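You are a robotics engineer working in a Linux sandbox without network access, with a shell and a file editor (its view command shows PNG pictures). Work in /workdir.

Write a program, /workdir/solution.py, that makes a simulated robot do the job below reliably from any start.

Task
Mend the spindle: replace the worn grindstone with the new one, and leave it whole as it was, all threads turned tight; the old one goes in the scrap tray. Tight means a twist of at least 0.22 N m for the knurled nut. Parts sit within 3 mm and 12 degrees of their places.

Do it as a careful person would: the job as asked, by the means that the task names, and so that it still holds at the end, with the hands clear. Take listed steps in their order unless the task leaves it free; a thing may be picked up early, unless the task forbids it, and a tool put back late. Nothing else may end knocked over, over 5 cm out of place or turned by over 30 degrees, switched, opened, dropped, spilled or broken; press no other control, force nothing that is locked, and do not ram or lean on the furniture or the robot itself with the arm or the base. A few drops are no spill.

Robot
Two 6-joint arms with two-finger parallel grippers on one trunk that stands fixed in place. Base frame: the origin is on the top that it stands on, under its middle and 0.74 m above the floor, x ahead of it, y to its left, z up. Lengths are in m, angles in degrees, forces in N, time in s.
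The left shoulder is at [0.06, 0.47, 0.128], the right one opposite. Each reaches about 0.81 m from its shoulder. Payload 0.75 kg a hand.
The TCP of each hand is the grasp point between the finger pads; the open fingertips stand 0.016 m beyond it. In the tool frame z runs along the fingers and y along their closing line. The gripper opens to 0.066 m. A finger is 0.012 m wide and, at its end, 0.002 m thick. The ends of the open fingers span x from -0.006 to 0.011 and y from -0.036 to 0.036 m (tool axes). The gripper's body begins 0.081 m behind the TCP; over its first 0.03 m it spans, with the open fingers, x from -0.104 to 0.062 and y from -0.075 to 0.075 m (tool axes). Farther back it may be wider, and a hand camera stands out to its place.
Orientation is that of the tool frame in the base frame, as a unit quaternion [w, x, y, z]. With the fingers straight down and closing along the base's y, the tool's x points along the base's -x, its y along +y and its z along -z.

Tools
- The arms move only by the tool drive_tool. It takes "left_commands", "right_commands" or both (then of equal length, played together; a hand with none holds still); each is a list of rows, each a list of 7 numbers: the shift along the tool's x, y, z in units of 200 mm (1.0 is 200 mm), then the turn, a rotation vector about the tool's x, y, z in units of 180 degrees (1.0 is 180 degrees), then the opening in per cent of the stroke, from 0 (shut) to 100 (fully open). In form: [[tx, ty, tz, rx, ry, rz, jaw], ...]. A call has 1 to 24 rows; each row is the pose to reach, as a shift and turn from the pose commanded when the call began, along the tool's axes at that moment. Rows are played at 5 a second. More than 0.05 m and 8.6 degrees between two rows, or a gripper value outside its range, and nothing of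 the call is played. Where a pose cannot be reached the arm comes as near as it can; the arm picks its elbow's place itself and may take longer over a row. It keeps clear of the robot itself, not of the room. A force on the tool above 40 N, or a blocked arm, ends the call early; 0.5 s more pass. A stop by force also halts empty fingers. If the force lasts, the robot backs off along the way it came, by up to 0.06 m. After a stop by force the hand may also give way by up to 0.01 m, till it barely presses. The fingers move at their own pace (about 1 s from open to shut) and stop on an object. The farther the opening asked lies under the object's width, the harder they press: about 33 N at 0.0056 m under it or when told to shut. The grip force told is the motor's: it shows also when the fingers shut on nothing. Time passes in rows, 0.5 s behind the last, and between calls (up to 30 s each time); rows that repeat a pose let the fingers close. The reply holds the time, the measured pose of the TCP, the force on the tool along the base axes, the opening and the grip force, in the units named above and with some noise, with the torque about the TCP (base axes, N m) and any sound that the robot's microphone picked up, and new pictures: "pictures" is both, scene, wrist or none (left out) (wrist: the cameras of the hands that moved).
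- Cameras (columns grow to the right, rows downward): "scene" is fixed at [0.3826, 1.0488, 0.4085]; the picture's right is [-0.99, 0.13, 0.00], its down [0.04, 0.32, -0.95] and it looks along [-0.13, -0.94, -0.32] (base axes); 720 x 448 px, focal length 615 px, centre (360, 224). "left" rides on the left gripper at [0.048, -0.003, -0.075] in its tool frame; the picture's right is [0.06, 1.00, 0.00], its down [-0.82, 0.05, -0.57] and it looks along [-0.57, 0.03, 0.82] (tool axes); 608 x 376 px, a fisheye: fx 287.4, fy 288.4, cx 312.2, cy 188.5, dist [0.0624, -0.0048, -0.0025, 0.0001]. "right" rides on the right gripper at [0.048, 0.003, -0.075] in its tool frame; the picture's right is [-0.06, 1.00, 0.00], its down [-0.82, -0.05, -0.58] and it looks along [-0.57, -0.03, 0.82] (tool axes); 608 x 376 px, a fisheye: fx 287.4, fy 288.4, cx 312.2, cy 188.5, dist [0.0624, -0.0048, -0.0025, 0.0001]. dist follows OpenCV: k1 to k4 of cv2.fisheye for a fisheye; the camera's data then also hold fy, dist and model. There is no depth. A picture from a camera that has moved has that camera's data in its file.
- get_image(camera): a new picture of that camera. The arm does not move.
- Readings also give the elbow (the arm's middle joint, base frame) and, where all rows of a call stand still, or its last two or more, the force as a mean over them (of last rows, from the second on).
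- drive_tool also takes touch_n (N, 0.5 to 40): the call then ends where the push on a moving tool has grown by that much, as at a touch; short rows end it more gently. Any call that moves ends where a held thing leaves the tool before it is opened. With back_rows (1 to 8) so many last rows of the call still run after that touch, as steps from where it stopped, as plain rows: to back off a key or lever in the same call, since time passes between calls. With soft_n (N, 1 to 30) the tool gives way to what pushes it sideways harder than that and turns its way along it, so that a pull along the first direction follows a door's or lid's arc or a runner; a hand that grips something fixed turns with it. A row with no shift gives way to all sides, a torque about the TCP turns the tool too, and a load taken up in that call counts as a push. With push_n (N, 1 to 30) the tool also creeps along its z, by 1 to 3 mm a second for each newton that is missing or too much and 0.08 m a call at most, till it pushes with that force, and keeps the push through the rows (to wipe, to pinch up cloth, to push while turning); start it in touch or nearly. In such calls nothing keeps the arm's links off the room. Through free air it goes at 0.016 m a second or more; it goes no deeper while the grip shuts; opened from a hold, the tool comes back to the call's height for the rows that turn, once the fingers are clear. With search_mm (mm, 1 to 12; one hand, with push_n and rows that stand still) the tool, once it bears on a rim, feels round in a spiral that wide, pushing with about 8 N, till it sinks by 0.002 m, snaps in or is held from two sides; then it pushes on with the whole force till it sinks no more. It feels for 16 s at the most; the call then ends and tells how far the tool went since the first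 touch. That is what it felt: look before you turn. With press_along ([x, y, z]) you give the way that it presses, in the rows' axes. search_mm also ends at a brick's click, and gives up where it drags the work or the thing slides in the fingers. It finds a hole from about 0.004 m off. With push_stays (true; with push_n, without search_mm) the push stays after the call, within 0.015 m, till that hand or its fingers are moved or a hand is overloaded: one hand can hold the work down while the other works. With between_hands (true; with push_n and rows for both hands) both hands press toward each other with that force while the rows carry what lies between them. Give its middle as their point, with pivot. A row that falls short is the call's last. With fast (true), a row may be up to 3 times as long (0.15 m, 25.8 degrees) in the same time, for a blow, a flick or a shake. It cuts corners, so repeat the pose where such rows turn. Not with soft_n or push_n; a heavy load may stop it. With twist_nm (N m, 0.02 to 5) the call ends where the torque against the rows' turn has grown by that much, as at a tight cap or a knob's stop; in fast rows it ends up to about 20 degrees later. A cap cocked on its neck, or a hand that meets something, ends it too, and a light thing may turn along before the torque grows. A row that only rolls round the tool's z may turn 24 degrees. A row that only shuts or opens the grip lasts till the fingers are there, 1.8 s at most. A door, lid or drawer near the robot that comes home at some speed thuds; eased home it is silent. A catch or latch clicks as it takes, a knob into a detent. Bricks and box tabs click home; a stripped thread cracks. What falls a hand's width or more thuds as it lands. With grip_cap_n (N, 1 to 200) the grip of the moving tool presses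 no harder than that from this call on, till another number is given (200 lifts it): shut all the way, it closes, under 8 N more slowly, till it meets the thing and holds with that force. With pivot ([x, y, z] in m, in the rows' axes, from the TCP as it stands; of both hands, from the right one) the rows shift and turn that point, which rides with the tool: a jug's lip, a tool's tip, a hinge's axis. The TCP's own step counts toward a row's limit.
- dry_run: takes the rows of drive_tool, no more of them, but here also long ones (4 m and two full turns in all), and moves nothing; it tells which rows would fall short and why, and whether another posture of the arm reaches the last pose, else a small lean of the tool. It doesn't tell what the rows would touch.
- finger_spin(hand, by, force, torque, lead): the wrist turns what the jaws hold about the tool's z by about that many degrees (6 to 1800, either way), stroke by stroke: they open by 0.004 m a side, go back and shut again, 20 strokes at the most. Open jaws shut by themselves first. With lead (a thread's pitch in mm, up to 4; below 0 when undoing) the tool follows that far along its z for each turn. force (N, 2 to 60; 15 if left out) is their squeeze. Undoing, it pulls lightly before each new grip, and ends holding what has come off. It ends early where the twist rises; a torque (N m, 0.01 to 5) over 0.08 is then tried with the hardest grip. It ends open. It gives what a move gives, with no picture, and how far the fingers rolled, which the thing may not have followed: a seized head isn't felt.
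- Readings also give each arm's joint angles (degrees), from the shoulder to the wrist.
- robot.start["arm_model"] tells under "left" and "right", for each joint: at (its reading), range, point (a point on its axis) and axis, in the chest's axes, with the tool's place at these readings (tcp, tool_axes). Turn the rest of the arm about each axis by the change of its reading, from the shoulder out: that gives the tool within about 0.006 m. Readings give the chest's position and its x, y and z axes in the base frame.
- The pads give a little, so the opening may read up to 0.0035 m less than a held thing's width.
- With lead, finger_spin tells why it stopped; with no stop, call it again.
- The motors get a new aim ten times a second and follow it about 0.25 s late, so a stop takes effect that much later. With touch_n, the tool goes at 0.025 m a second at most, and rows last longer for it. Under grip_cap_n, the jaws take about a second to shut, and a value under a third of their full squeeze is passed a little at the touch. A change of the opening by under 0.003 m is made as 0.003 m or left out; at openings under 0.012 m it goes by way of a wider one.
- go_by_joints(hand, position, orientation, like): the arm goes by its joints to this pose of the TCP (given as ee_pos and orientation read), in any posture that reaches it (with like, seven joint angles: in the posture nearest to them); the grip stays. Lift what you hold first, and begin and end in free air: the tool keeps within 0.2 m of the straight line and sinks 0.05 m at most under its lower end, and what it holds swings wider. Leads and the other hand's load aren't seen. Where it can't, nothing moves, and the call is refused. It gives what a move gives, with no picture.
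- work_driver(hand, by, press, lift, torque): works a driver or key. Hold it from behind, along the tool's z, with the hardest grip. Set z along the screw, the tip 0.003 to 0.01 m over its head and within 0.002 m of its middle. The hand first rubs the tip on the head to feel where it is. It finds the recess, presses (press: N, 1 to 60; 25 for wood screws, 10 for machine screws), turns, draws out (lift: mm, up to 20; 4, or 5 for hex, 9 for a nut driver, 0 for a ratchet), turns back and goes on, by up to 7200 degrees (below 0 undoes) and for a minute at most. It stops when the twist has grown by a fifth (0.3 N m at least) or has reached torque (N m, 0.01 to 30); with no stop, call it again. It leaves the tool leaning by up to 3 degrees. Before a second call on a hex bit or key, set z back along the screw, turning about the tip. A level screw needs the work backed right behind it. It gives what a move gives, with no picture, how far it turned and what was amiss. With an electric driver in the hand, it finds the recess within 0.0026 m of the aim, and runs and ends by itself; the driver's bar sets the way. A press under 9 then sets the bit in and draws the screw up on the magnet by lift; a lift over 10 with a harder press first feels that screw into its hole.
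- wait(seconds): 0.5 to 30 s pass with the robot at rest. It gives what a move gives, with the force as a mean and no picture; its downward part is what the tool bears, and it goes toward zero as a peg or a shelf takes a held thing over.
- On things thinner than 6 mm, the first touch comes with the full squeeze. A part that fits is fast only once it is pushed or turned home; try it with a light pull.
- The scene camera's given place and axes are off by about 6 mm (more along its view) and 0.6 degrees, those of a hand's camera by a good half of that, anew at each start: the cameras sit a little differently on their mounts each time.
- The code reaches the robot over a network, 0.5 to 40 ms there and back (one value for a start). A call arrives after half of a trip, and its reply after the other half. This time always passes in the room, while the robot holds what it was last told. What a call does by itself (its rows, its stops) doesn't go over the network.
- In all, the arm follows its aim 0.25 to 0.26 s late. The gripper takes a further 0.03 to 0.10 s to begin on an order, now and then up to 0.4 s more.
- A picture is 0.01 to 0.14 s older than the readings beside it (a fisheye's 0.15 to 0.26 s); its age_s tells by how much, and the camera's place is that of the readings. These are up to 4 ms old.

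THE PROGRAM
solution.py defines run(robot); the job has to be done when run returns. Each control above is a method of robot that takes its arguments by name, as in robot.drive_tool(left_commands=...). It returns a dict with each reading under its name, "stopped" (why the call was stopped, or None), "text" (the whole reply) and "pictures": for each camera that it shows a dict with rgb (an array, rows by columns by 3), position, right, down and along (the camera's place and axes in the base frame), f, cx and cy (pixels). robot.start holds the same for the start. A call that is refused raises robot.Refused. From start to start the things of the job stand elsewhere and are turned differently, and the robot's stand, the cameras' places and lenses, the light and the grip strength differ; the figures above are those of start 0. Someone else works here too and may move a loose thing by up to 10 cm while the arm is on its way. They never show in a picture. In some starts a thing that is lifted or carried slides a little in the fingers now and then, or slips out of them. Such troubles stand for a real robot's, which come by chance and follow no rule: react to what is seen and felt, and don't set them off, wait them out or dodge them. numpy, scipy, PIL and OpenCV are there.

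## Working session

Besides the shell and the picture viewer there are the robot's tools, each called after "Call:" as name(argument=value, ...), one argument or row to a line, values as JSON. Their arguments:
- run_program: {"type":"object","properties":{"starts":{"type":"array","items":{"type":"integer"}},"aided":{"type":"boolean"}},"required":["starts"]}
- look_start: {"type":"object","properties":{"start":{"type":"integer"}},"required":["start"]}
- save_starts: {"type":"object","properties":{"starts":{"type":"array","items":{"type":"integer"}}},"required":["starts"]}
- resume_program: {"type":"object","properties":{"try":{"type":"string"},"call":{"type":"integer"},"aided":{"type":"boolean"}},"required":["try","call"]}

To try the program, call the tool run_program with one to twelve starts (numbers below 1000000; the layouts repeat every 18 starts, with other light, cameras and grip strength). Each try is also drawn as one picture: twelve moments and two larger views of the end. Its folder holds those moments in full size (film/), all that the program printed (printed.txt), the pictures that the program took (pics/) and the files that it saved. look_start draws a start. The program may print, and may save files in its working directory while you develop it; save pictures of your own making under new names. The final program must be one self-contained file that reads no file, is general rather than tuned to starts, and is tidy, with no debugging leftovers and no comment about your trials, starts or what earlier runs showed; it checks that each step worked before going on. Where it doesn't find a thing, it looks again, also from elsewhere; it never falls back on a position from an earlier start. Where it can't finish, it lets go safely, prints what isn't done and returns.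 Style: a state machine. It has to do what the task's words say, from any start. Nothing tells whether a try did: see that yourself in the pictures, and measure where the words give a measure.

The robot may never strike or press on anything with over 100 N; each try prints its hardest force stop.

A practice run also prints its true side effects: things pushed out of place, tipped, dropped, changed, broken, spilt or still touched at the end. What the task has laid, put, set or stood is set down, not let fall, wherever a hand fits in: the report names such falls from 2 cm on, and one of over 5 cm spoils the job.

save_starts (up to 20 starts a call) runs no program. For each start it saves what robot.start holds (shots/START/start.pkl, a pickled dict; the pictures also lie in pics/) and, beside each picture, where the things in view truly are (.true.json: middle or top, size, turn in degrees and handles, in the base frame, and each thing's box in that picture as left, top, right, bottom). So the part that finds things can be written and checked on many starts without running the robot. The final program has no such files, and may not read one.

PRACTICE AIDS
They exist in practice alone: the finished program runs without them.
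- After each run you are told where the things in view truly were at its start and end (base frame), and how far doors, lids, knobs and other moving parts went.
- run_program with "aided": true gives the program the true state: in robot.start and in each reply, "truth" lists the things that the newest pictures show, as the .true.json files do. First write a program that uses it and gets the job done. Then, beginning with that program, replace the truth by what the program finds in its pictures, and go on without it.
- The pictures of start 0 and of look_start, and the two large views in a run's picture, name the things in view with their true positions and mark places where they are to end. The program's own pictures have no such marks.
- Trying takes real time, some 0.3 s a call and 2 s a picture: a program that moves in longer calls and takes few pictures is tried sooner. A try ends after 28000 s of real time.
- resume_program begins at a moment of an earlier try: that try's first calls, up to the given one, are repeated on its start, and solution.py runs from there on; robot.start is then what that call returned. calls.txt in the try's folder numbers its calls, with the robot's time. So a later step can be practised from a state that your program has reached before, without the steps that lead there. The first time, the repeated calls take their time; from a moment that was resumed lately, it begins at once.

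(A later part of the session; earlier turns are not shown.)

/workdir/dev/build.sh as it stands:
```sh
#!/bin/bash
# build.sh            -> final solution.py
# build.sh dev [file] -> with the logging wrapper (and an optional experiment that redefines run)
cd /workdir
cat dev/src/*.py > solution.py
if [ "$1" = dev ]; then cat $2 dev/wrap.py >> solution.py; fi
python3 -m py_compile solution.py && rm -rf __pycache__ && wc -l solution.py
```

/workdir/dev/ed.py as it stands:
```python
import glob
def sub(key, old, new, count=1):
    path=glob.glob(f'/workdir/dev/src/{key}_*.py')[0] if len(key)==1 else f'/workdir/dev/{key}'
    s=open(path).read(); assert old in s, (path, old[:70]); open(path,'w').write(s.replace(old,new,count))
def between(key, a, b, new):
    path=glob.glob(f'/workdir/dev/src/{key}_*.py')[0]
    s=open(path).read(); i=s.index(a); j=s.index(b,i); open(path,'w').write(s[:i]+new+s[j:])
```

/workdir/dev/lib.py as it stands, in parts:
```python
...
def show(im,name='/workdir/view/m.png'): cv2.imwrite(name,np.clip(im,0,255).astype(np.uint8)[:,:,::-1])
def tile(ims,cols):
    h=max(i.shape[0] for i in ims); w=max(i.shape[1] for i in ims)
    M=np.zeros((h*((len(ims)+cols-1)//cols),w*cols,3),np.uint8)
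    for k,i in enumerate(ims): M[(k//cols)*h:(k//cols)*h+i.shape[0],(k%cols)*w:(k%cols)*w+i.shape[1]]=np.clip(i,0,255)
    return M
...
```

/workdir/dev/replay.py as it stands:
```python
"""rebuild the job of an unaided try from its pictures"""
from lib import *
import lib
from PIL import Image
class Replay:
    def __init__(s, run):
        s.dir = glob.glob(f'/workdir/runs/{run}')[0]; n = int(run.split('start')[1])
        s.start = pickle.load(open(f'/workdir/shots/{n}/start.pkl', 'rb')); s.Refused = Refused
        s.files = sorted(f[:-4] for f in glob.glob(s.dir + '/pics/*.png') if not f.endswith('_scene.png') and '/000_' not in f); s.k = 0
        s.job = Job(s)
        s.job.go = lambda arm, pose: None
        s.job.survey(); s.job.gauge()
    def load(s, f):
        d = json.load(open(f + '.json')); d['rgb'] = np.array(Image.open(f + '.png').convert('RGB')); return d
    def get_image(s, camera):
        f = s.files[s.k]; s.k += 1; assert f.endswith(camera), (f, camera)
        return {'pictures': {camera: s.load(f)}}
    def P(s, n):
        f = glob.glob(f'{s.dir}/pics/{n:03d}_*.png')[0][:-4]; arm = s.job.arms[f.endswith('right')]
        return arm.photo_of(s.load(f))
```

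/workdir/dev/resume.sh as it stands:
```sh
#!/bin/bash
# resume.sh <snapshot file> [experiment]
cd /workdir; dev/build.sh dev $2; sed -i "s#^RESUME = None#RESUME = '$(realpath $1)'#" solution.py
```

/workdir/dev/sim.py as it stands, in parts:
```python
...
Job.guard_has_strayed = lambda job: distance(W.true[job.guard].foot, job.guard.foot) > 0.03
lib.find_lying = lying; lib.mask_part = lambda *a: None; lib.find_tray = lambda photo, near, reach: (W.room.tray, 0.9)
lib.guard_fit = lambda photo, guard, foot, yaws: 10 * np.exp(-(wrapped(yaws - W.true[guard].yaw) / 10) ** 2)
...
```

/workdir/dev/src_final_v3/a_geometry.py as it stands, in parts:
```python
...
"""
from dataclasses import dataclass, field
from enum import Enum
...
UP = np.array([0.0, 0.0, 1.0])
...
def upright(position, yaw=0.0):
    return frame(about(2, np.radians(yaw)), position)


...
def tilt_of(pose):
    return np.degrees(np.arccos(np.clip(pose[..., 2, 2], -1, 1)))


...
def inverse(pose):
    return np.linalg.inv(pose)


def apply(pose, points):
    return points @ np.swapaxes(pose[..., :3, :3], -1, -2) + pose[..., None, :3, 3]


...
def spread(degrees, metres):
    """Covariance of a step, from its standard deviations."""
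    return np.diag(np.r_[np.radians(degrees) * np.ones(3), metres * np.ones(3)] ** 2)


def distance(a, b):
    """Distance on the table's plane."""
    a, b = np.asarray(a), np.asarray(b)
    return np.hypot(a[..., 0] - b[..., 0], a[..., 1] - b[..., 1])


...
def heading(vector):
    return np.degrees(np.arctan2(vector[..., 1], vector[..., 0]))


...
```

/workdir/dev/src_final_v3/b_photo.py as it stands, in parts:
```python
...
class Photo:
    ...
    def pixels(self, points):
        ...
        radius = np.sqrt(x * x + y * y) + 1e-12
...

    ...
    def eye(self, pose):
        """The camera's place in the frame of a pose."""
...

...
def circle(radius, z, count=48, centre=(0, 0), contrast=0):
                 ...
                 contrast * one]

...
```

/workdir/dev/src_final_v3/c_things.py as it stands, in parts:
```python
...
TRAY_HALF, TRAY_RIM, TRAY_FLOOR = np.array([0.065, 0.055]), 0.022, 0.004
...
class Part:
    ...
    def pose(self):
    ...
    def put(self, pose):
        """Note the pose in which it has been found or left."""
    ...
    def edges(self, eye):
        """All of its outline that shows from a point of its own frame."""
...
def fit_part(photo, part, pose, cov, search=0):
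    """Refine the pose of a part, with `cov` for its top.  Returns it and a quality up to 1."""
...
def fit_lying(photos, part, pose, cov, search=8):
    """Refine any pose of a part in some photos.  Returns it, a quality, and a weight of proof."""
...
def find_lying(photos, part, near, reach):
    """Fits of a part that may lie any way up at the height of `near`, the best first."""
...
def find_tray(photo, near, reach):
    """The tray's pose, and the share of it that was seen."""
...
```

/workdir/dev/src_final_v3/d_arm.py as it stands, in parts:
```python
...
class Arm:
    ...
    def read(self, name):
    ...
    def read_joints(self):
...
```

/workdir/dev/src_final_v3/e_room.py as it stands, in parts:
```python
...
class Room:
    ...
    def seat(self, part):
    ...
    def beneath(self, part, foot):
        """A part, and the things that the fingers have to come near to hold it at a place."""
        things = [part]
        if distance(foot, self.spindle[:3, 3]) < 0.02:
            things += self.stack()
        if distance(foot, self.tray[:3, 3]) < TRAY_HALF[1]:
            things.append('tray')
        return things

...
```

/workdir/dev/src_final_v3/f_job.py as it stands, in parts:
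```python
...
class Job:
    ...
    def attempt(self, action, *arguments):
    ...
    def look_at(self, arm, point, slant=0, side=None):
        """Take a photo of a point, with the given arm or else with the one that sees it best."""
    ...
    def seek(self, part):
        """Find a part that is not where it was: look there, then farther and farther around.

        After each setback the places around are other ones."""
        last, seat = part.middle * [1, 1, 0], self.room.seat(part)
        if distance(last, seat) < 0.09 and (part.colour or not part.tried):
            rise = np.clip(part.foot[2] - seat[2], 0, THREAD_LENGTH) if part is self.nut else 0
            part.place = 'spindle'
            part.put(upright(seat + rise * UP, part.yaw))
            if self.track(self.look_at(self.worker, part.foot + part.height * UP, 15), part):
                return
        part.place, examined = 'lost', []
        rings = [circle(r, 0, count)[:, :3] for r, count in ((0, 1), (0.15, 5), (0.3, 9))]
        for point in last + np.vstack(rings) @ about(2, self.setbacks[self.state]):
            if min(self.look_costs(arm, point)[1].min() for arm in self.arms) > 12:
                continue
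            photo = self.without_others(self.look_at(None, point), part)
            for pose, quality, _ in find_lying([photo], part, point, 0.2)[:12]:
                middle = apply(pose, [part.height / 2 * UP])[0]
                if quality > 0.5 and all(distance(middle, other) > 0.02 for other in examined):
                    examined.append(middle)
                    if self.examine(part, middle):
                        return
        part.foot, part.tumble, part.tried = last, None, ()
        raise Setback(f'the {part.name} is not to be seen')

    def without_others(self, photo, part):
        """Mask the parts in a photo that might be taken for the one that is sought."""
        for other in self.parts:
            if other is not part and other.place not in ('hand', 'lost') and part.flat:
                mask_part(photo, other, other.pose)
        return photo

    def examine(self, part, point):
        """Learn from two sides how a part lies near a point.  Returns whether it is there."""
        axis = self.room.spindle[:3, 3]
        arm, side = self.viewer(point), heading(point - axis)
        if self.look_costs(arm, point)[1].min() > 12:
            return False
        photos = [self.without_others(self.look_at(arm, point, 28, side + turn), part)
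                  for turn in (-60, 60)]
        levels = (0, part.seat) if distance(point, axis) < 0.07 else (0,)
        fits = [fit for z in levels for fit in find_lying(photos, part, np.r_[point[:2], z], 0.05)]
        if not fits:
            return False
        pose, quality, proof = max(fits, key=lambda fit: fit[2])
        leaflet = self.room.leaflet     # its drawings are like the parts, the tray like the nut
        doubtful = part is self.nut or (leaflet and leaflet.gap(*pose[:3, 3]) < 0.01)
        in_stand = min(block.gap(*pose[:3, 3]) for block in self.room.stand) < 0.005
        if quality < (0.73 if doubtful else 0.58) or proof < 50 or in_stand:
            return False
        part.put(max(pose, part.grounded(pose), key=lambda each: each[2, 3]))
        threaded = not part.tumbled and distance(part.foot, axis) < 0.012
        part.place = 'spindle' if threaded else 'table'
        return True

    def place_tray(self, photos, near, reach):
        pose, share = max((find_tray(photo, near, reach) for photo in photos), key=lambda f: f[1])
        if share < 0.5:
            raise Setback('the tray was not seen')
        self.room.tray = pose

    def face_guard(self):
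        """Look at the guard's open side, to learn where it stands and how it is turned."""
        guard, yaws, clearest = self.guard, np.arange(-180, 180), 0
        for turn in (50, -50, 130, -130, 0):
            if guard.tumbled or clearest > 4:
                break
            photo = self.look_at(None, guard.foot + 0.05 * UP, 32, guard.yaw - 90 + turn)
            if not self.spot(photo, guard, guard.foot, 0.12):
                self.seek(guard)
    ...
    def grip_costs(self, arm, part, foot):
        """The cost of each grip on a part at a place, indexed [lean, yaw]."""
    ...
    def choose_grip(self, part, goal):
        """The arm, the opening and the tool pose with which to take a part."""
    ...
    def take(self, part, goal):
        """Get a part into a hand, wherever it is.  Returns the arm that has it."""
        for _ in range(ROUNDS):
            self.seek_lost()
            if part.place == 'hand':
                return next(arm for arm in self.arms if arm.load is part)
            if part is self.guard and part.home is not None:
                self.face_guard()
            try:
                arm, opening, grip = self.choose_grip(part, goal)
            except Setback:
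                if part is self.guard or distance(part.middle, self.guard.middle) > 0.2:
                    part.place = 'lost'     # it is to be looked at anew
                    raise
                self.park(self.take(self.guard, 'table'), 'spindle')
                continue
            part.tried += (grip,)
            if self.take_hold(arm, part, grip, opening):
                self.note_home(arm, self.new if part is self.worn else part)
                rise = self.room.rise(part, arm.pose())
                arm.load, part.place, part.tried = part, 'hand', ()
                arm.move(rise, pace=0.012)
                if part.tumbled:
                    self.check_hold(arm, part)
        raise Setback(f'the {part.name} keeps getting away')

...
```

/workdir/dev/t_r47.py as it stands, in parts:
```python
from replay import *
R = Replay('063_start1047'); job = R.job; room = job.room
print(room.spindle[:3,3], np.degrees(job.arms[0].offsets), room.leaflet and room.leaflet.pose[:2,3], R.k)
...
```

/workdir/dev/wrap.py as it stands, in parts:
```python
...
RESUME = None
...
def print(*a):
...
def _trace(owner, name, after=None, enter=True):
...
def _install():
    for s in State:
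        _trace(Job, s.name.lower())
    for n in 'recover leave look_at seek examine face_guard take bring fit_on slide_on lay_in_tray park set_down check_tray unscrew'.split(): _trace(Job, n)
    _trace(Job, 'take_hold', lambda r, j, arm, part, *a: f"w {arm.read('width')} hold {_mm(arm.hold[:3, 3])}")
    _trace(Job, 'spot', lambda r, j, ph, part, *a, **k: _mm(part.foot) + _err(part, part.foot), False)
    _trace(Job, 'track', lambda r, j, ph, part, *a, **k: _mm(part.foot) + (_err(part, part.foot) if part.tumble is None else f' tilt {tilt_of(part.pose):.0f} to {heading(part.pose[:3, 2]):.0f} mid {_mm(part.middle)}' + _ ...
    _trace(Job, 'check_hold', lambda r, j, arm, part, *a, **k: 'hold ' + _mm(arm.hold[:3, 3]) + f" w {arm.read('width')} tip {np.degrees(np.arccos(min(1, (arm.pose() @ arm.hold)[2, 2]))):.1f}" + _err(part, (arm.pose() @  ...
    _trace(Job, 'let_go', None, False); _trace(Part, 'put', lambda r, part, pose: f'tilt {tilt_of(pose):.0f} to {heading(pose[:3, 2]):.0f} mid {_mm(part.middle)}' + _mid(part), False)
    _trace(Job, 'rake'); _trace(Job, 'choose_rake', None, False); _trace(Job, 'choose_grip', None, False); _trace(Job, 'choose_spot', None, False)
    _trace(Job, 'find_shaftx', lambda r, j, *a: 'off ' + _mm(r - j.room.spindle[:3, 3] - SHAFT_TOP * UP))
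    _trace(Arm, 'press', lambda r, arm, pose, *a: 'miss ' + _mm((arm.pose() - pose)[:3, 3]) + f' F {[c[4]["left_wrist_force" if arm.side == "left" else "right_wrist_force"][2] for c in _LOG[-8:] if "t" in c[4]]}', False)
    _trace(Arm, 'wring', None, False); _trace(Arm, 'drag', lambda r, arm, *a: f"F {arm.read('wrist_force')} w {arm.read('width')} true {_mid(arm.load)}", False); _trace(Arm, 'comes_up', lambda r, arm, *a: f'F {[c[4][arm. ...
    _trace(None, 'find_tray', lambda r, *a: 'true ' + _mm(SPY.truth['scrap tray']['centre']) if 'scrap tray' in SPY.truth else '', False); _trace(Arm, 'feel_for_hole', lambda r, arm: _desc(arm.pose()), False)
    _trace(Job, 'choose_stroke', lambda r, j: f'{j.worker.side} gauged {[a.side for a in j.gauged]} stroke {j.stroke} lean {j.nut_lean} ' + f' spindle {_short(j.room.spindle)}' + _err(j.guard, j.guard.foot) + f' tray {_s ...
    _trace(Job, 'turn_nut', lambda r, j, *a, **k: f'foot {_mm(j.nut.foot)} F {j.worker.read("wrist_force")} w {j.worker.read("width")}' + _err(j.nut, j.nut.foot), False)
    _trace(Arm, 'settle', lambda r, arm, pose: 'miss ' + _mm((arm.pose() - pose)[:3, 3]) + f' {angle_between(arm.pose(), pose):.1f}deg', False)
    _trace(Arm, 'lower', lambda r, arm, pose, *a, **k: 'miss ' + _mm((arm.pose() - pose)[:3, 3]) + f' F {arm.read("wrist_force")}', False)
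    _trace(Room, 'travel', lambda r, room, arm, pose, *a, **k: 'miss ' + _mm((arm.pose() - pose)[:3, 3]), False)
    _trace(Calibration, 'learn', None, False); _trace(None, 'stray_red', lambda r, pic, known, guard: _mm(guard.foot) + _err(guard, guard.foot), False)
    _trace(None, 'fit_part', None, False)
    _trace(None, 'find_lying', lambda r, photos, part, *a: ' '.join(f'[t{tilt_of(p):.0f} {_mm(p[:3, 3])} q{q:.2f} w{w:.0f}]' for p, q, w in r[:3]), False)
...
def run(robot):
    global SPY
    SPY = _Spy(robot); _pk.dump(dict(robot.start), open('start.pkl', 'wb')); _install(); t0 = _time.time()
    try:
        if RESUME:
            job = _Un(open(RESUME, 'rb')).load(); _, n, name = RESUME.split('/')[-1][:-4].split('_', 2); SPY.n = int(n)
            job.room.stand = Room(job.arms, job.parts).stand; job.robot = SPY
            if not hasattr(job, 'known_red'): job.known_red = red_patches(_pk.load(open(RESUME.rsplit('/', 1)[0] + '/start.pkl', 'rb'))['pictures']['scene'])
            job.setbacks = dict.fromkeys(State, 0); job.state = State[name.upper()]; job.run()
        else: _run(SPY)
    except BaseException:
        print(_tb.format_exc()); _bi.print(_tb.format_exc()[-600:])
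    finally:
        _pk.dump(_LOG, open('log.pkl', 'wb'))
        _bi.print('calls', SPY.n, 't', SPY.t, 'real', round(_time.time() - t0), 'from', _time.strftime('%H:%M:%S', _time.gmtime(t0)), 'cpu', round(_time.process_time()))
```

View /tmp/a.png

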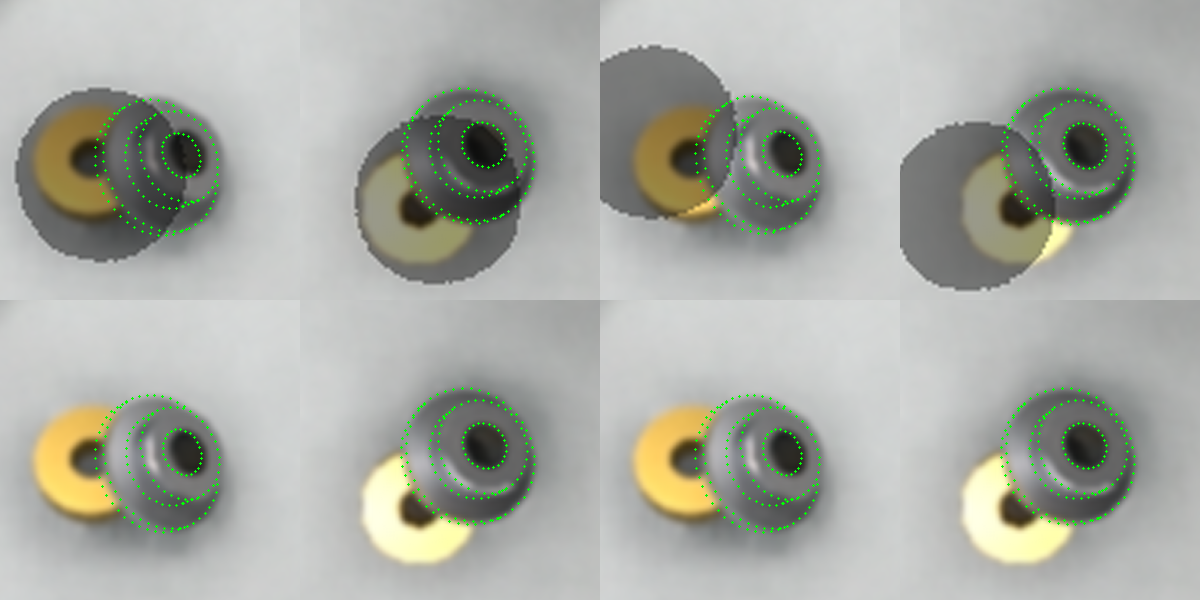

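```bash
cd /workdir/dev; cat > t_r47b.py <<'E'
from replay import *
R = Replay('063_start1047'); job = R.job; room = job.room
job.guard.put(upright([.297,.102,0], 90)); job.guard.place='table'
job.worn.place='tray'; job.worn.foot=np.array([.156,-.3,.004]); job.new.place='spindle'; job.new.foot=room.seat(job.new)
job.nut.place='table'; job.nut.foot=np.array([.1186,.1597,0]); f = job.flange; f.place='lost'
ns = [int(x.split('/')[-1][:3]) for x in R.files]; ns = [n for n in ns if n >= 424]
out=[]
for n in ns[:24]:
    ph = job.without_others(R.P(n), f)
    c = ph.pose[:3,3] - ph.pose[:3,2]*ph.pose[2,3]/ph.pose[2,2]
    fits = find_lying([ph], f, c*[1,1,0], 0.2)
    print(n, np.round(c[:2],2), [(np.round(apply(p,[f.height/2*UP])[0],3).tolist(), round(tilt_of(p)), round(float(q),2), round(w)) for p,q,w in fits[:3]])
    im=ph.rgb.copy()
    if fits:
        p=fits[0][0]
        for u in ph.pixels(apply(p,f.edges(ph.eye(p))[:,:3])): cv2.circle(im,tuple(np.int32(u).tolist()),1,(0,255,0),-1)
    cv2.putText(im,str(n),(5,25),0,0.9,(255,0,255),2); out.append(cv2.resize(im,None,fx=.62,fy=.62,interpolation=cv2.INTER_AREA))
show(tile(out,5),'/tmp/a.png')
E
OMP_NUM_THREADS=1 python3 t_r47b.py; awk 'NR>386{if($2-p>8)print $1,$2-p; p=$2}' ../runs/063_start1047/calls.txt | tr '\n' ';'
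```

```text
424 [0.19 0.16] [([0.104, 0.173, 0.016], 34, 0.6, 37), ([0.108, 0.17, 0.009], 164, 0.62, 24), ([0.107, 0.169, 0.016], 11, 0.43, 23)]
426 [0.15 0.23] [([0.197, 0.085, 0.004], 121, 0.76, 56), ([0.195, 0.081, 0.016], 59, 0.69, 50), ([0.103, 0.173, 0.013], 33, 0.56, 33)]
428 [0.2  0.16] [([0.205, 0.057, 0.021], 120, 0.55, 28), ([0.103, 0.078, 0.014], 71, 0.57, 23), ([0.206, 0.066, 0.02], 60, 0.49, 17)]
431 [ 0.23 -0.1 ] [([0.194, 0.007, 0.003], 139, 0.61, 20), ([0.192, 0.005, 0.021], 65, 0.57, 20), ([0.187, 0.003, 0.016], 48, 0.52, 13)]
434 [0.12 0.11] [([0.208, -0.066, 0.013], 131, 0.46, 7), ([0.094, -0.065, 0.014], 107, 0.46, 7), ([0.202, -0.072, 0.019], 123, 0.44, 4)]
438 [0.2 0.1] [([0.202, -0.072, 0.015], 123, 0.65, 55), ([0.197, -0.071, 0.022], 58, 0.51, 25), ([0.197, 0.013, 0.004], 153, 0.59, 18)]
441 [0.27 0.25] [([0.102, 0.173, 0.014], 35, 0.69, 40), ([0.102, 0.173, 0.013], 35, 0.68, 39), ([0.106, 0.169, 0.009], 140, 0.53, 19)]
443 [0.15 0.36] [([0.137, 0.518, 0.018], 67, 0.43, 4), ([0.137, 0.524, 0.011], 99, 0.43, 4), ([0.146, 0.525, 0.014], 51, 0.41, 1)]
445 [0.05 0.25] [([-0.061, 0.164, 0.013], 73, 0.93, 80), ([0.104, 0.176, 0.014], 56, 0.47, 26), ([0.11, 0.173, 0.01], 170, 0.64, 26)]
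447 [0.02 0.24] [([-0.061, 0.164, 0.012], 72, 0.86, 68), ([-0.06, 0.158, 0.015], 110, 0.62, 31), ([0.103, 0.179, 0.02], 62, 0.49, 28)]
449 [0.04 0.14] [([0.205, 0.059, 0.023], 114, 0.65, 36), ([0.207, 0.06, 0.02], 66, 0.55, 22), ([0.096, 0.071, 0.018], 136, 0.45, 6)]
451 [0.03 0.16] [([0.206, 0.06, 0.021], 119, 0.65, 35), ([0.207, 0.068, 0.021], 61, 0.54, 21), ([0.102, 0.071, 0.006], 146, 0.48, 9)]
454 [0.16 0.22] [([0.201, 0.083, 0.001], 121, 0.76, 56), ([0.197, 0.08, 0.013], 59, 0.67, 44), ([0.103, 0.173, 0.013], 34, 0.54, 31)]
456 [0.2  0.17] [([0.213, 0.064, 0.024], 59, 0.53, 27), ([0.204, 0.058, 0.022], 120, 0.57, 26), ([0.195, 0.075, 0.009], 70, 0.54, 22)]
458 [-0.33 -0.11] [([-0.331, -0.005, 0.016], 48, 0.76, 82), ([-0.333, -0.005, 0.013], 136, 0.69, 65), ([-0.347, 0.009, 0.017], 26, 0.66, 58)]
460 [-0.25 -0.16] [([-0.326, -0.117, 0.009], 151, 0.83, 98), ([-0.315, -0.111, 0.003], 33, 0.85, 65), ([-0.317, -0.115, 0.009], 29, 0.68, 60)]
462 [-0.31 -0.  ] [([-0.387, 0.138, 0.018], 12, 0.76, 52), ([-0.386, 0.144, 0.021], 91, 0.71, 48), ([-0.381, 0.143, 0.0], 156, 0.6, 46)]
466 [0.01 0.12] [([0.107, 0.177, 0.017], 35, 0.62, 37), ([0.107, 0.177, 0.016], 35, 0.59, 34), ([0.108, 0.178, 0.012], 30, 0.63, 34)]
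468 [0.15 0.23] [([0.196, 0.081, 0.014], 59, 0.71, 52), ([0.104, 0.174, 0.016], 31, 0.58, 34), ([0.102, 0.172, 0.009], 29, 0.58, 31)]
470 [0.2  0.17] [([0.208, 0.064, 0.018], 60, 0.59, 32), ([0.205, 0.057, 0.021], 120, 0.57, 28), ([0.102, 0.067, 0.001], 159, 0.59, 18)]
473 [ 0.02 -0.12] [([0.203, -0.07, 0.031], 62, 0.53, 26), ([0.091, -0.068, 0.013], 136, 0.46, 7), ([0.097, -0.072, 0.002], 142, 0.46, 6)]
475 [ 0.  -0.2] [([-0.103, -0.179, 0.016], 24, 0.55, 23), ([-0.099, -0.181, 0.021], 22, 0.53, 21), ([-0.105, -0.192, 0.022], 42, 0.54, 20)]
477 [-0.01 -0.26] [([0.096, -0.252, 0.013], 75, 0.71, 46), ([-0.099, -0.17, 0.018], 48, 0.64, 36), ([-0.1, -0.172, 0.018], 26, 0.55, 23)]
480 [ 0.14 -0.03] [([0.093, -0.067, 0.013], 119, 0.37, -4), ([0.1, 0.06, 0.014], 146, 0.36, -4), ([0.096, 0.063, 0.01], 121, 0.35, -5)]
387 504.6;400 18.1;410 10.3;416 10.3;422 12.7;429 9.5;436 10.5;446 11.2;455 10.5;463 18.4;471 11.6;482 13.1;488 14;501 11;508 14.3;515 9.8;528 8.7;
```

View /tmp/a.png

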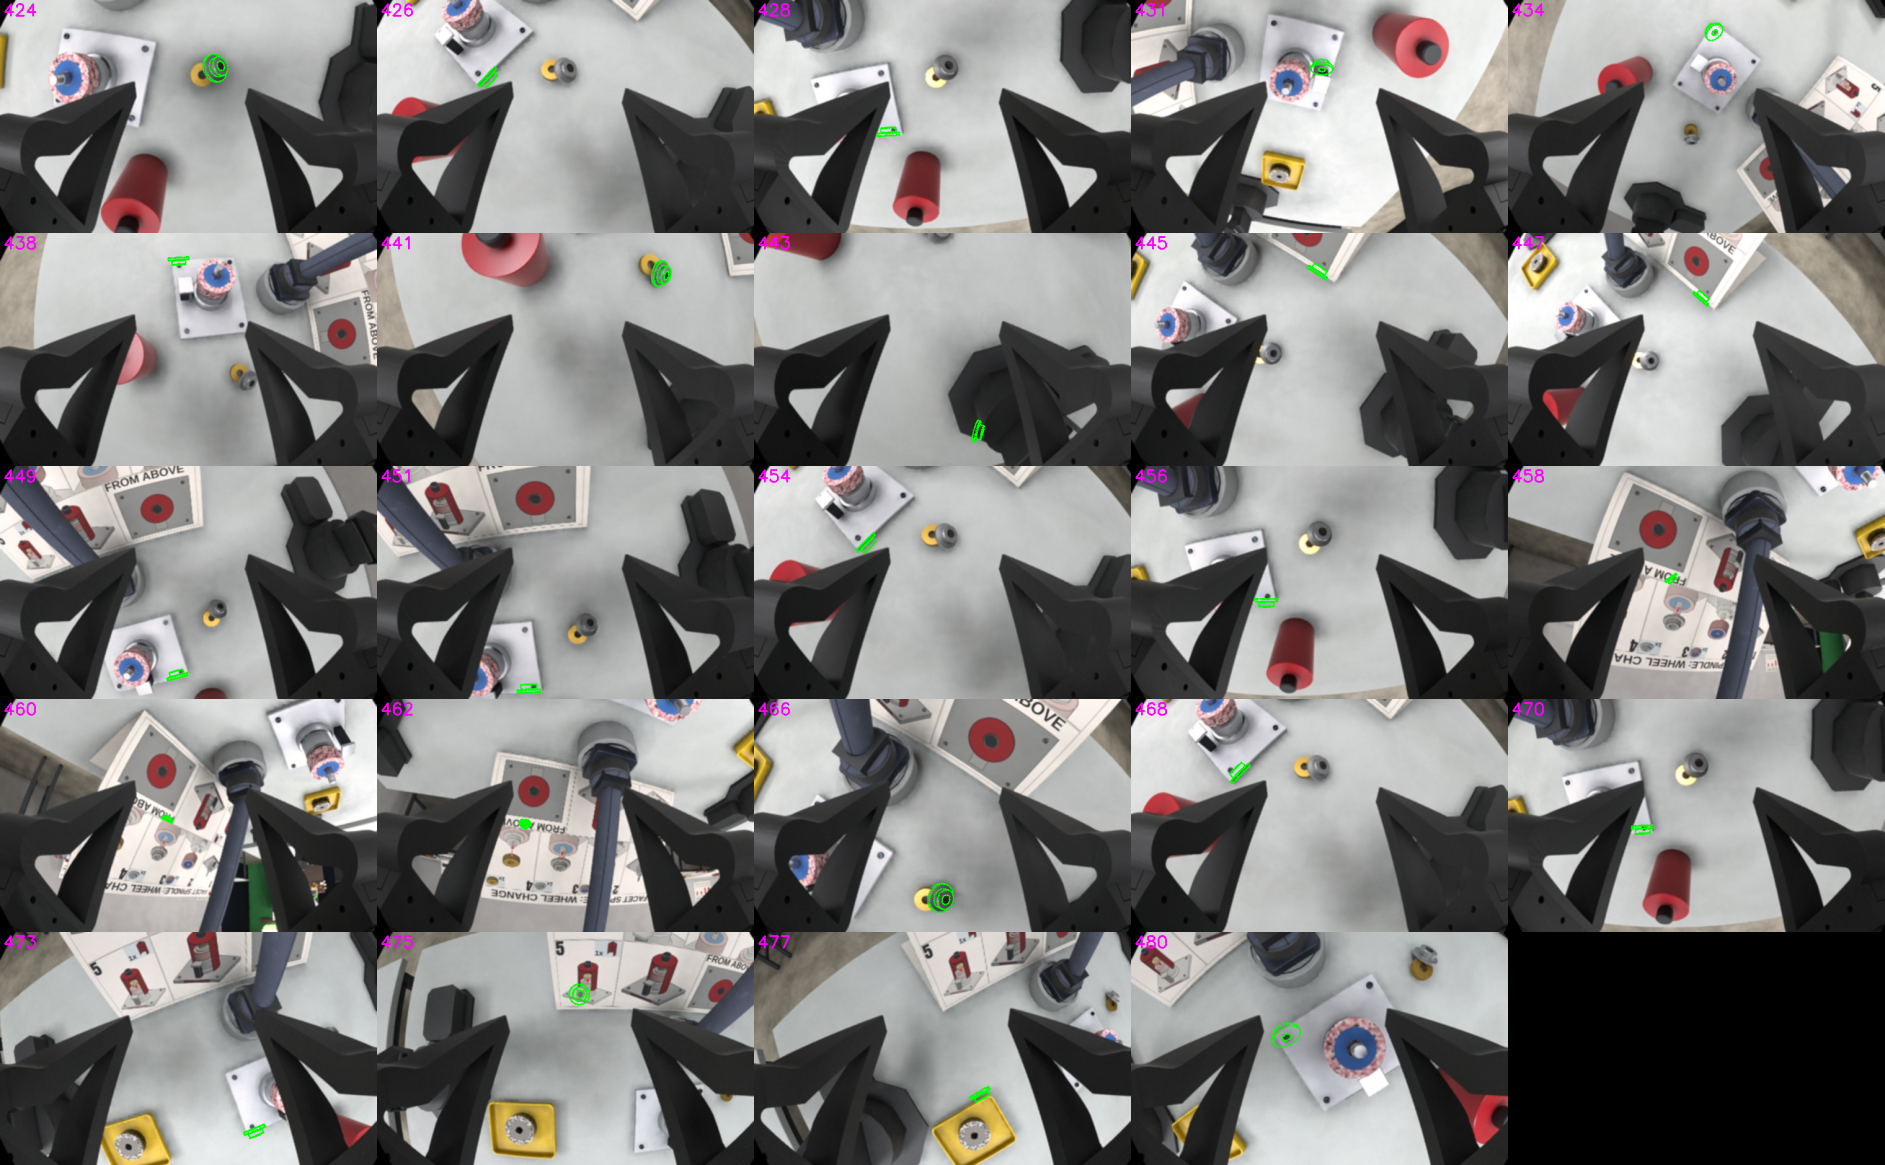

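```bash
cd /workdir/dev; sed -n 1,75p src/b_photo.py; grep -n "without_others\|in_stand" src/*.py
```

```text
# ---------------------------------------------------------------------------------- pictures

PINHOLE = (1 / 3, 2 / 15, 17 / 315, 62 / 2835)      # a plain lens in the fisheye's terms


def camera_pose(picture):
    u, _, v = np.linalg.svd(np.array([picture['right'], picture['down'], picture['along']]).T)
    return frame(u @ v, np.array(picture['position']))


def blur(image, sigma):
    return cv2.GaussianBlur(image.astype(np.float32), (0, 0), sigma)


def slopes(image):
    return (cv2.Sobel(image, cv2.CV_32F, 1, 0, scale=1 / 8),
            cv2.Sobel(image, cv2.CV_32F, 0, 1, scale=1 / 8))


def sample(image, pixels, border=cv2.BORDER_REPLICATE):
    """Interpolated values of an image at an array of pixel positions."""
    flat = pixels.reshape(len(pixels), -1, 2).astype(np.float32)
    values = cv2.remap(image, flat, None, cv2.INTER_LINEAR, borderMode=border)
    return values.reshape(pixels.shape[:-1] + image.shape[2:])


def morphed(image, operation, size):
    disc = cv2.getStructuringElement(cv2.MORPH_ELLIPSE, (size, size))
    return cv2.morphologyEx(image, operation, disc)


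def colour_share(rgb, colour):
    """How clearly pixels have a colour, from 0 to 1."""
    r, g, b = np.moveaxis(rgb, -1, 0)
    excess = {'red': r - np.maximum(g, b) - np.maximum(g - b, 0),
              'pink': 2.7 * (r - g - np.maximum(g - b, 0)),
              'yellow': np.minimum(r, g) - b - 0.3 * abs(r - g),
              'blue': 0.88 * b - r}[colour]
    return np.clip((excess / (rgb.max(axis=-1) + 15) - 0.1) / 0.15, 0, 1).astype(np.float32)


def camera_tint(picture):
    """The colour cast of a hand camera, from the grey fingers in its lower corners."""
    colour = picture['rgb'][-46:-6, np.r_[10:110, -110:-10]].mean(axis=(0, 1)) + 1
    return colour / colour.max()


class Photo:
    """A picture, with the camera's pose and the pixels that the fingers leave free."""

    def __init__(self, picture, pose, tint=1.0):
        self.pose = pose
        self.focus = np.array([picture['f'], picture.get('fy', picture['f'])])
        self.middle = np.array([picture['cx'], picture['cy']])
        self.bend = np.r_[picture.get('dist', PINHOLE)[::-1], 1]
        self.rgb = blur(np.minimum(picture['rgb'] / tint, 255), 0.8)
        self.slopes = slopes(blur(self.rgb, 1))
        self.free = np.zeros(self.rgb.shape[:2], np.float32)
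        self.free[4:-4, 4:-4] = 1
        grey = self.rgb.mean(axis=2)
        slope = np.linalg.norm(np.dstack(slopes(self.rgb)), axis=2)
        self.grain = 1 + 1.5 * float(np.percentile(slope[grey >= np.median(grey)], 35))

    def pixels(self, points):
        x, y, z = np.tensordot(self.pose[:3, :3].T, points - self.pose[:3, 3], (1, -1))
        radius = np.sqrt(x * x + y * y) + 1e-12
        angle = np.minimum(np.arctan2(radius, z), 1.5)
        scale = angle * np.polyval(self.bend, angle * angle) / radius
        return np.stack([x * scale, y * scale], axis=-1) * self.focus + self.middle

    def shows(self, pixels):
        return sample(self.free, pixels, cv2.BORDER_CONSTANT) > 0.5

src/f_job.py:332:            photo = self.without_others(self.look_at(None, point), part)
src/f_job.py:342:    def without_others(self, photo, part):
src/f_job.py:355:        photos = [self.without_others(self.look_at(arm, point, 28, side + turn), part)
src/f_job.py:364:        in_stand = min(block.gap(*pose[:3, 3]) for block in self.room.stand) < 0.005
src/f_job.py:365:        if quality < (0.73 if doubtful else 0.58) or proof < 50 or in_stand:
```

```bash
cd /workdir/dev; python3 - <<'E'
import sys; sys.path.insert(0,'.')
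from ed import sub
sub('f', '''                    if self.examine(part, middle):
                        return
''', '''                    if self.examine(part, middle) and self.may_be_taken(part):
                        return
                    part.place = 'lost'
''')
sub('f', '''        """Mask the parts in a photo that might be taken for the one that is sought."""
''', '''        """A photo with those parts masked that might be taken for the one that is sought."""
        photo = deepcopy(photo)
''')
sub('f', '''        photos = [self.without_others(self.look_at(arm, point, 28, side + turn), part)
                  for turn in (-60, 60)]
''', '''        photos = [self.look_at(arm, point, 28, side + turn) for turn in (-60, 60)]
        masked = [self.without_others(photo, part) for photo in photos]
''')
sub('f', "for fit in find_lying(photos, part, np.r_[point[:2], z], 0.05)]", "for fit in find_lying(masked, part, np.r_[point[:2], z], 0.05)]")
sub('f', '''        pose, quality, proof = max(fits, key=lambda fit: fit[2])
        leaflet''', '''        pose, quality, proof = max(fits, key=lambda fit: fit[2])
        whole = fit_lying(photos, part, pose, spread([7, 7, 0.1], 0.005))
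        if quality > 0.35 and whole[1] > max(quality + 0.1, 0.73):      # it leans on a masked part
            pose, quality, proof = whole
        leaflet''')
sub('f', '''        part.place = 'spindle' if threaded else 'table'
        return True
''', '''        part.place = 'spindle' if threaded else 'table'
        tray = self.room.tray[:3, 3]
        if distance(part.foot, tray) < 0.14:    # it may have knocked the tray aside
            self.attempt(self.place_tray, masked + [self.look_at(None, tray)], tray, 0.07)
        return True

    def may_be_taken(self, part):
        """Whether a hand gets at a part, or might once the guard is moved and all else is found."""
        try:
            self.choose_grip(part, 'table')
        except Setback:
            return self.is_by_guard(part) or any(other.place == 'lost' for other in self.parts)
        return True

    def is_by_guard(self, part):
        return part is not self.guard and distance(part.middle, self.guard.middle) < 0.2
''')
sub('f', "if part is self.guard or distance(part.middle, self.guard.middle) > 0.2:", "if not self.is_by_guard(part):")
sub('e', "< TRAY_HALF[1]:", "< TRAY_HALF[0]:")
sub('a', "from dataclasses import", "from copy import deepcopy\nfrom dataclasses import")
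s = open('sim.py').read()
s = s.replace("lib.find_lying = lying;", "lib.find_lying = lying; lib.fit_lying = lambda *a: (None, 0, 0);")
open('sim.py','w').write(s)
E
cat > t_r47c.py <<'E'
from replay import *
import time
R = Replay('063_start1047'); job = R.job; room = job.room
job.guard.put(upright([.297,.102,0], 90)); job.guard.place='table'
job.worn.place='tray'; job.worn.foot=np.array([.156,-.3,.004]); job.new.place='spindle'; job.new.foot=room.seat(job.new)
job.nut.place='table'; job.nut.foot=np.array([.1186,.1597,0]); f = job.flange; f.place='lost'
for ns, pt in (((426,428),[.104,.173,.01]), ((445,447),[-.06,.164,.01]), ((454,456),[.104,.173,.01]), ((449,451),[-.06,.164,.01]), ((468,470),[.104,.173,.01])):
    it = iter(ns); job.look_at = lambda *a: R.P(next(it)); f.place='lost'
    r = job.examine(f, np.array(pt)); print(ns, r, np.round(f.middle,3), round(tilt_of(f.pose)), r and job.may_be_taken(f))
R = Replay('063_start1051'); job = R.job; room = job.room; print('tray', room.tray[:3,3], heading(room.tray[:3,0]))
job.guard.put(upright([.111,.298,0], -105)); job.guard.place='table'; job.nut.place='table'; job.nut.foot=np.array([.315,.298,0]); f = job.flange; f.place='lost'
t0=room.tray.copy()
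for n in (246,248,250,253,255,257,260): 
    p,s=find_tray(R.P(n), t0[:3,3], 0.07); print(n, np.round(p[:3,3],3), round(heading(p[:3,0])), round(s,2))
for ns in ((248,250,253),(255,257,253)):
    it = iter(ns); job.look_at = lambda *a: R.P(next(it)); f.place='lost'; room.tray=t0
    r = job.examine(f, np.array([.402,.357,.007])); print(ns, r, np.round(f.middle,3), round(tilt_of(f.pose)), r and job.may_be_taken(f), np.round(room.tray[:3,3],3))
    for arm in job.arms: c=job.grip_costs(arm,f,f.foot); print(np.isfinite(c).sum(), c.min(), np.unravel_index(c.argmin(), c.shape))
E
OMP_NUM_THREADS=1 python3 t_r47c.py
```

```text
(426, 428) True [0.105 0.173 0.017] 34 True
(445, 447) True [-0.061  0.164  0.021] 73 False
(454, 456) True [0.105 0.173 0.017] 34 True
(449, 451) True [-0.062  0.136  0.021] 68 False
(468, 470) True [0.106 0.173 0.017] 34 True
tray [0.4608 0.3976 0.    ] 42.0
246 [0.485 0.412 0.   ] 48 0.27
248 [0.483 0.407 0.   ] 48 0.8
250 [0.478 0.412 0.   ] 48 0.92
253 [0.476 0.405 0.   ] 48 0.26
255 [0.481 0.412 0.   ] 48 0.99
257 [0.481 0.41  0.   ] 48 0.71
260 [0.478 0.412 0.   ] 48 0.63
(248, 250, 253) True [0.404 0.357 0.008] 178 True [0.478 0.412 0.   ]
448 0.1711280017560899 (np.int64(4), np.int64(20))
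0 inf (np.int64(0), np.int64(0))
(255, 257, 253) True [0.404 0.356 0.008] 178 True [0.481 0.412 0.   ]
448 0.16116835822729755 (np.int64(4), np.int64(23))
0 inf (np.int64(0), np.int64(0))
```

```bash
cd /workdir/dev; cat > mksnap.py <<'E'
from replay import *
import lib
def mapping(R):
    calls=[int(l.split()[0]) for l in open(R.dir+'/calls.txt') if 'get_image' in l]
    pics=sorted(f.split('/')[-1][:-4] for f in glob.glob(R.dir+'/pics/*.png') if '/000_' not in f)
    return dict(zip(pics,calls))
def home(R, part, to, n):
    job=R.job; arm=job.worker; arm.reading=dict(R.start); arm.reading[arm.side+'_width']=part.width
    ph=R.P(n); tool=ph.pose@inverse(arm.mount); yaw=part.yaw if part is job.guard else heading(-tool[:3,0])
    pose,q=fit_part(ph, part, upright(job.room.seat(part), yaw), spread(0.1,0.003), search=14)
    print(part.name, np.round(pose[:3,3],4), round(q,2)); to.home, to.stance = pose, tool; arm.reading=R.start
def dump(R, name):
    job=R.job; del job.go; job.views=[]; job.troubles=(Setback, Refused, ValueError, cv2.error)
    class P(pickle.Pickler):
        def persistent_id(s,o):
            if o is R: return 'robot'
            if isinstance(o,dict) and 'rgb' in o: return 'none'
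            if isinstance(o,type) and o.__name__ in vars(lib) and vars(lib)[o.__name__] is o and o is not Refused: return 'g:'+o.__name__
    P(open(name,'wb')).dump(job)
R = Replay('063_start1047'); job=R.job; room=job.room; m=mapping(R); print({k:v for k,v in m.items() if 400<int(k[:3])<430})
for p,t,n in ((job.guard,job.guard,57),(job.nut,job.nut,104),(job.flange,job.flange,275),(job.worn,job.new,308)): home(R,p,t,n)
job.guard.put(upright([.297,.102,0], 90)); job.guard.place='table'
job.worn.place='tray'; job.worn.foot=np.array([.156,-.3,.004]); job.new.place='spindle'; job.new.foot=room.seat(job.new)
job.nut.place='table'; job.nut.foot=np.array([.1186,.1597,0]); job.flange.place='lost'; job.flange.foot=np.array([.12,.16,.05])
dump(R,'/workdir/dev/snap_384_flange_on.pkl')
R = Replay('063_start1051'); job=R.job; room=job.room; m=mapping(R); print({k:v for k,v in m.items() if 200<int(k[:3])<236})
for p,t,n in ((job.guard,job.guard,54),(job.nut,job.nut,90),(job.flange,job.flange,215)): home(R,p,t,n)
job.guard.put(upright([.111,.298,0], -105)); job.guard.place='table'; job.nut.place='table'; job.nut.foot=np.array([.315,.298,0]); job.flange.place='lost'; job.flange.foot=np.array([.26,.17,.12])
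dump(R,'/workdir/dev/snap_194_flange_off.pkl')
E
OMP_NUM_THREADS=1 python3 mksnap.py; sed -n 183,197p ../runs/063_start1051/calls.txt | tr '\n' ';'
python3 - <<'E'
s=open('/workdir/dev/wrap.py').read()
s=s.replace("            job.setbacks = dict.fromkeys(State, 0); job.state", "            if '/dev/snap' in RESUME:\n                for a in job.arms: a.reading = SPY.start; a.aim = a.read_joints()\n            job.setbacks = dict.fromkeys(State, 0); job.state")
s=s.replace("_trace(Job, 'rake');", "_trace(Job, 'may_be_taken', None, False);")
open('/workdir/dev/wrap.py','w').write(s)
E
cd /workdir; dev/resume.sh dev/snap_384_flange_on.pkl
```

```text
{'404_left': 366, '407_scene': 369, '408_left': 370, '412_left': 374, '418_left': 380, '424_left': 386, '426_left': 388, '428_left': 390}
guard [0.15   0.002  0.0121] 0.85
nut [0.1498 0.0037 0.1038] 0.83
flange [0.1505 0.0019 0.09  ] 0.74
worn stone [0.1502 0.0013 0.0654] 0.78
{'204_scene': 177, '205_left': 178, '209_left': 182, '215_left': 188, '222_left': 194, '224_scene': 196, '225_left': 197, '229_left': 201, '233_left': 205, '235_left': 207}
guard [0.253  0.1783 0.0131] 0.84
nut [0.2521 0.1796 0.1014] 0.9
flange [0.253  0.1795 0.0883] 0.81
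183 244.9 s drive_tool;184 245.6 s drive_tool;185 246.3 s drive_tool;186 247.1 s drive_tool;187 248.2 s drive_tool;188 248.2 s get_image;189 250.0 s drive_tool;190 252.1 s drive_tool;191 253.0 s drive_tool;192 254.8 s drive_tool;193 256.7 s drive_tool;194 256.7 s get_image;195 260.2 s drive_tool;196 260.2 s get_image;197 260.4 s get_image;2307 solution.py
```

Call:
resume_program(
  try="063_start1047",
  call=384,
  aided=true,
)

```text
start 1047: the program ran to its end; ended at 928 s after 337 calls; force stops 0; side effects: none; picture: runs/065_start1047/film.png
truly, at the start (base frame, m): new grindstone middle [0.183, 0.276, 0.013], turned -14.0 degrees; clamp flange middle [0.15, 0.0, 0.093], turned 90.0 degrees; wheel guard middle [0.15, 0.0, 0.08], turned 90.0 degrees; worn grindstone middle [0.15, 0.0, 0.074], turned 90.0 degrees; scrap tray top [0.16, -0.3, 0.004], turned 90.0 degrees; scrap tray middle [0.16, -0.3, 0.011], turned 90.0 degrees
truly, at the end (base frame, m): new grindstone middle [0.15, 0.0, 0.074], turned -34.0 degrees; wheel guard middle [0.15, 0.0, 0.08], turned 92.0 degrees; worn grindstone middle [0.156, -0.299, 0.017], turned -160.0 degrees; scrap tray top [0.161, -0.299, 0.004], turned 90.0 degrees; scrap tray middle [0.161, -0.299, 0.011], turned 90.0 degrees
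621 Trouble while trying to tighten the nut: the nut took only 0.37 N m
calls 721 t 928.3 real 549 from 03:42:00 cpu 34
```

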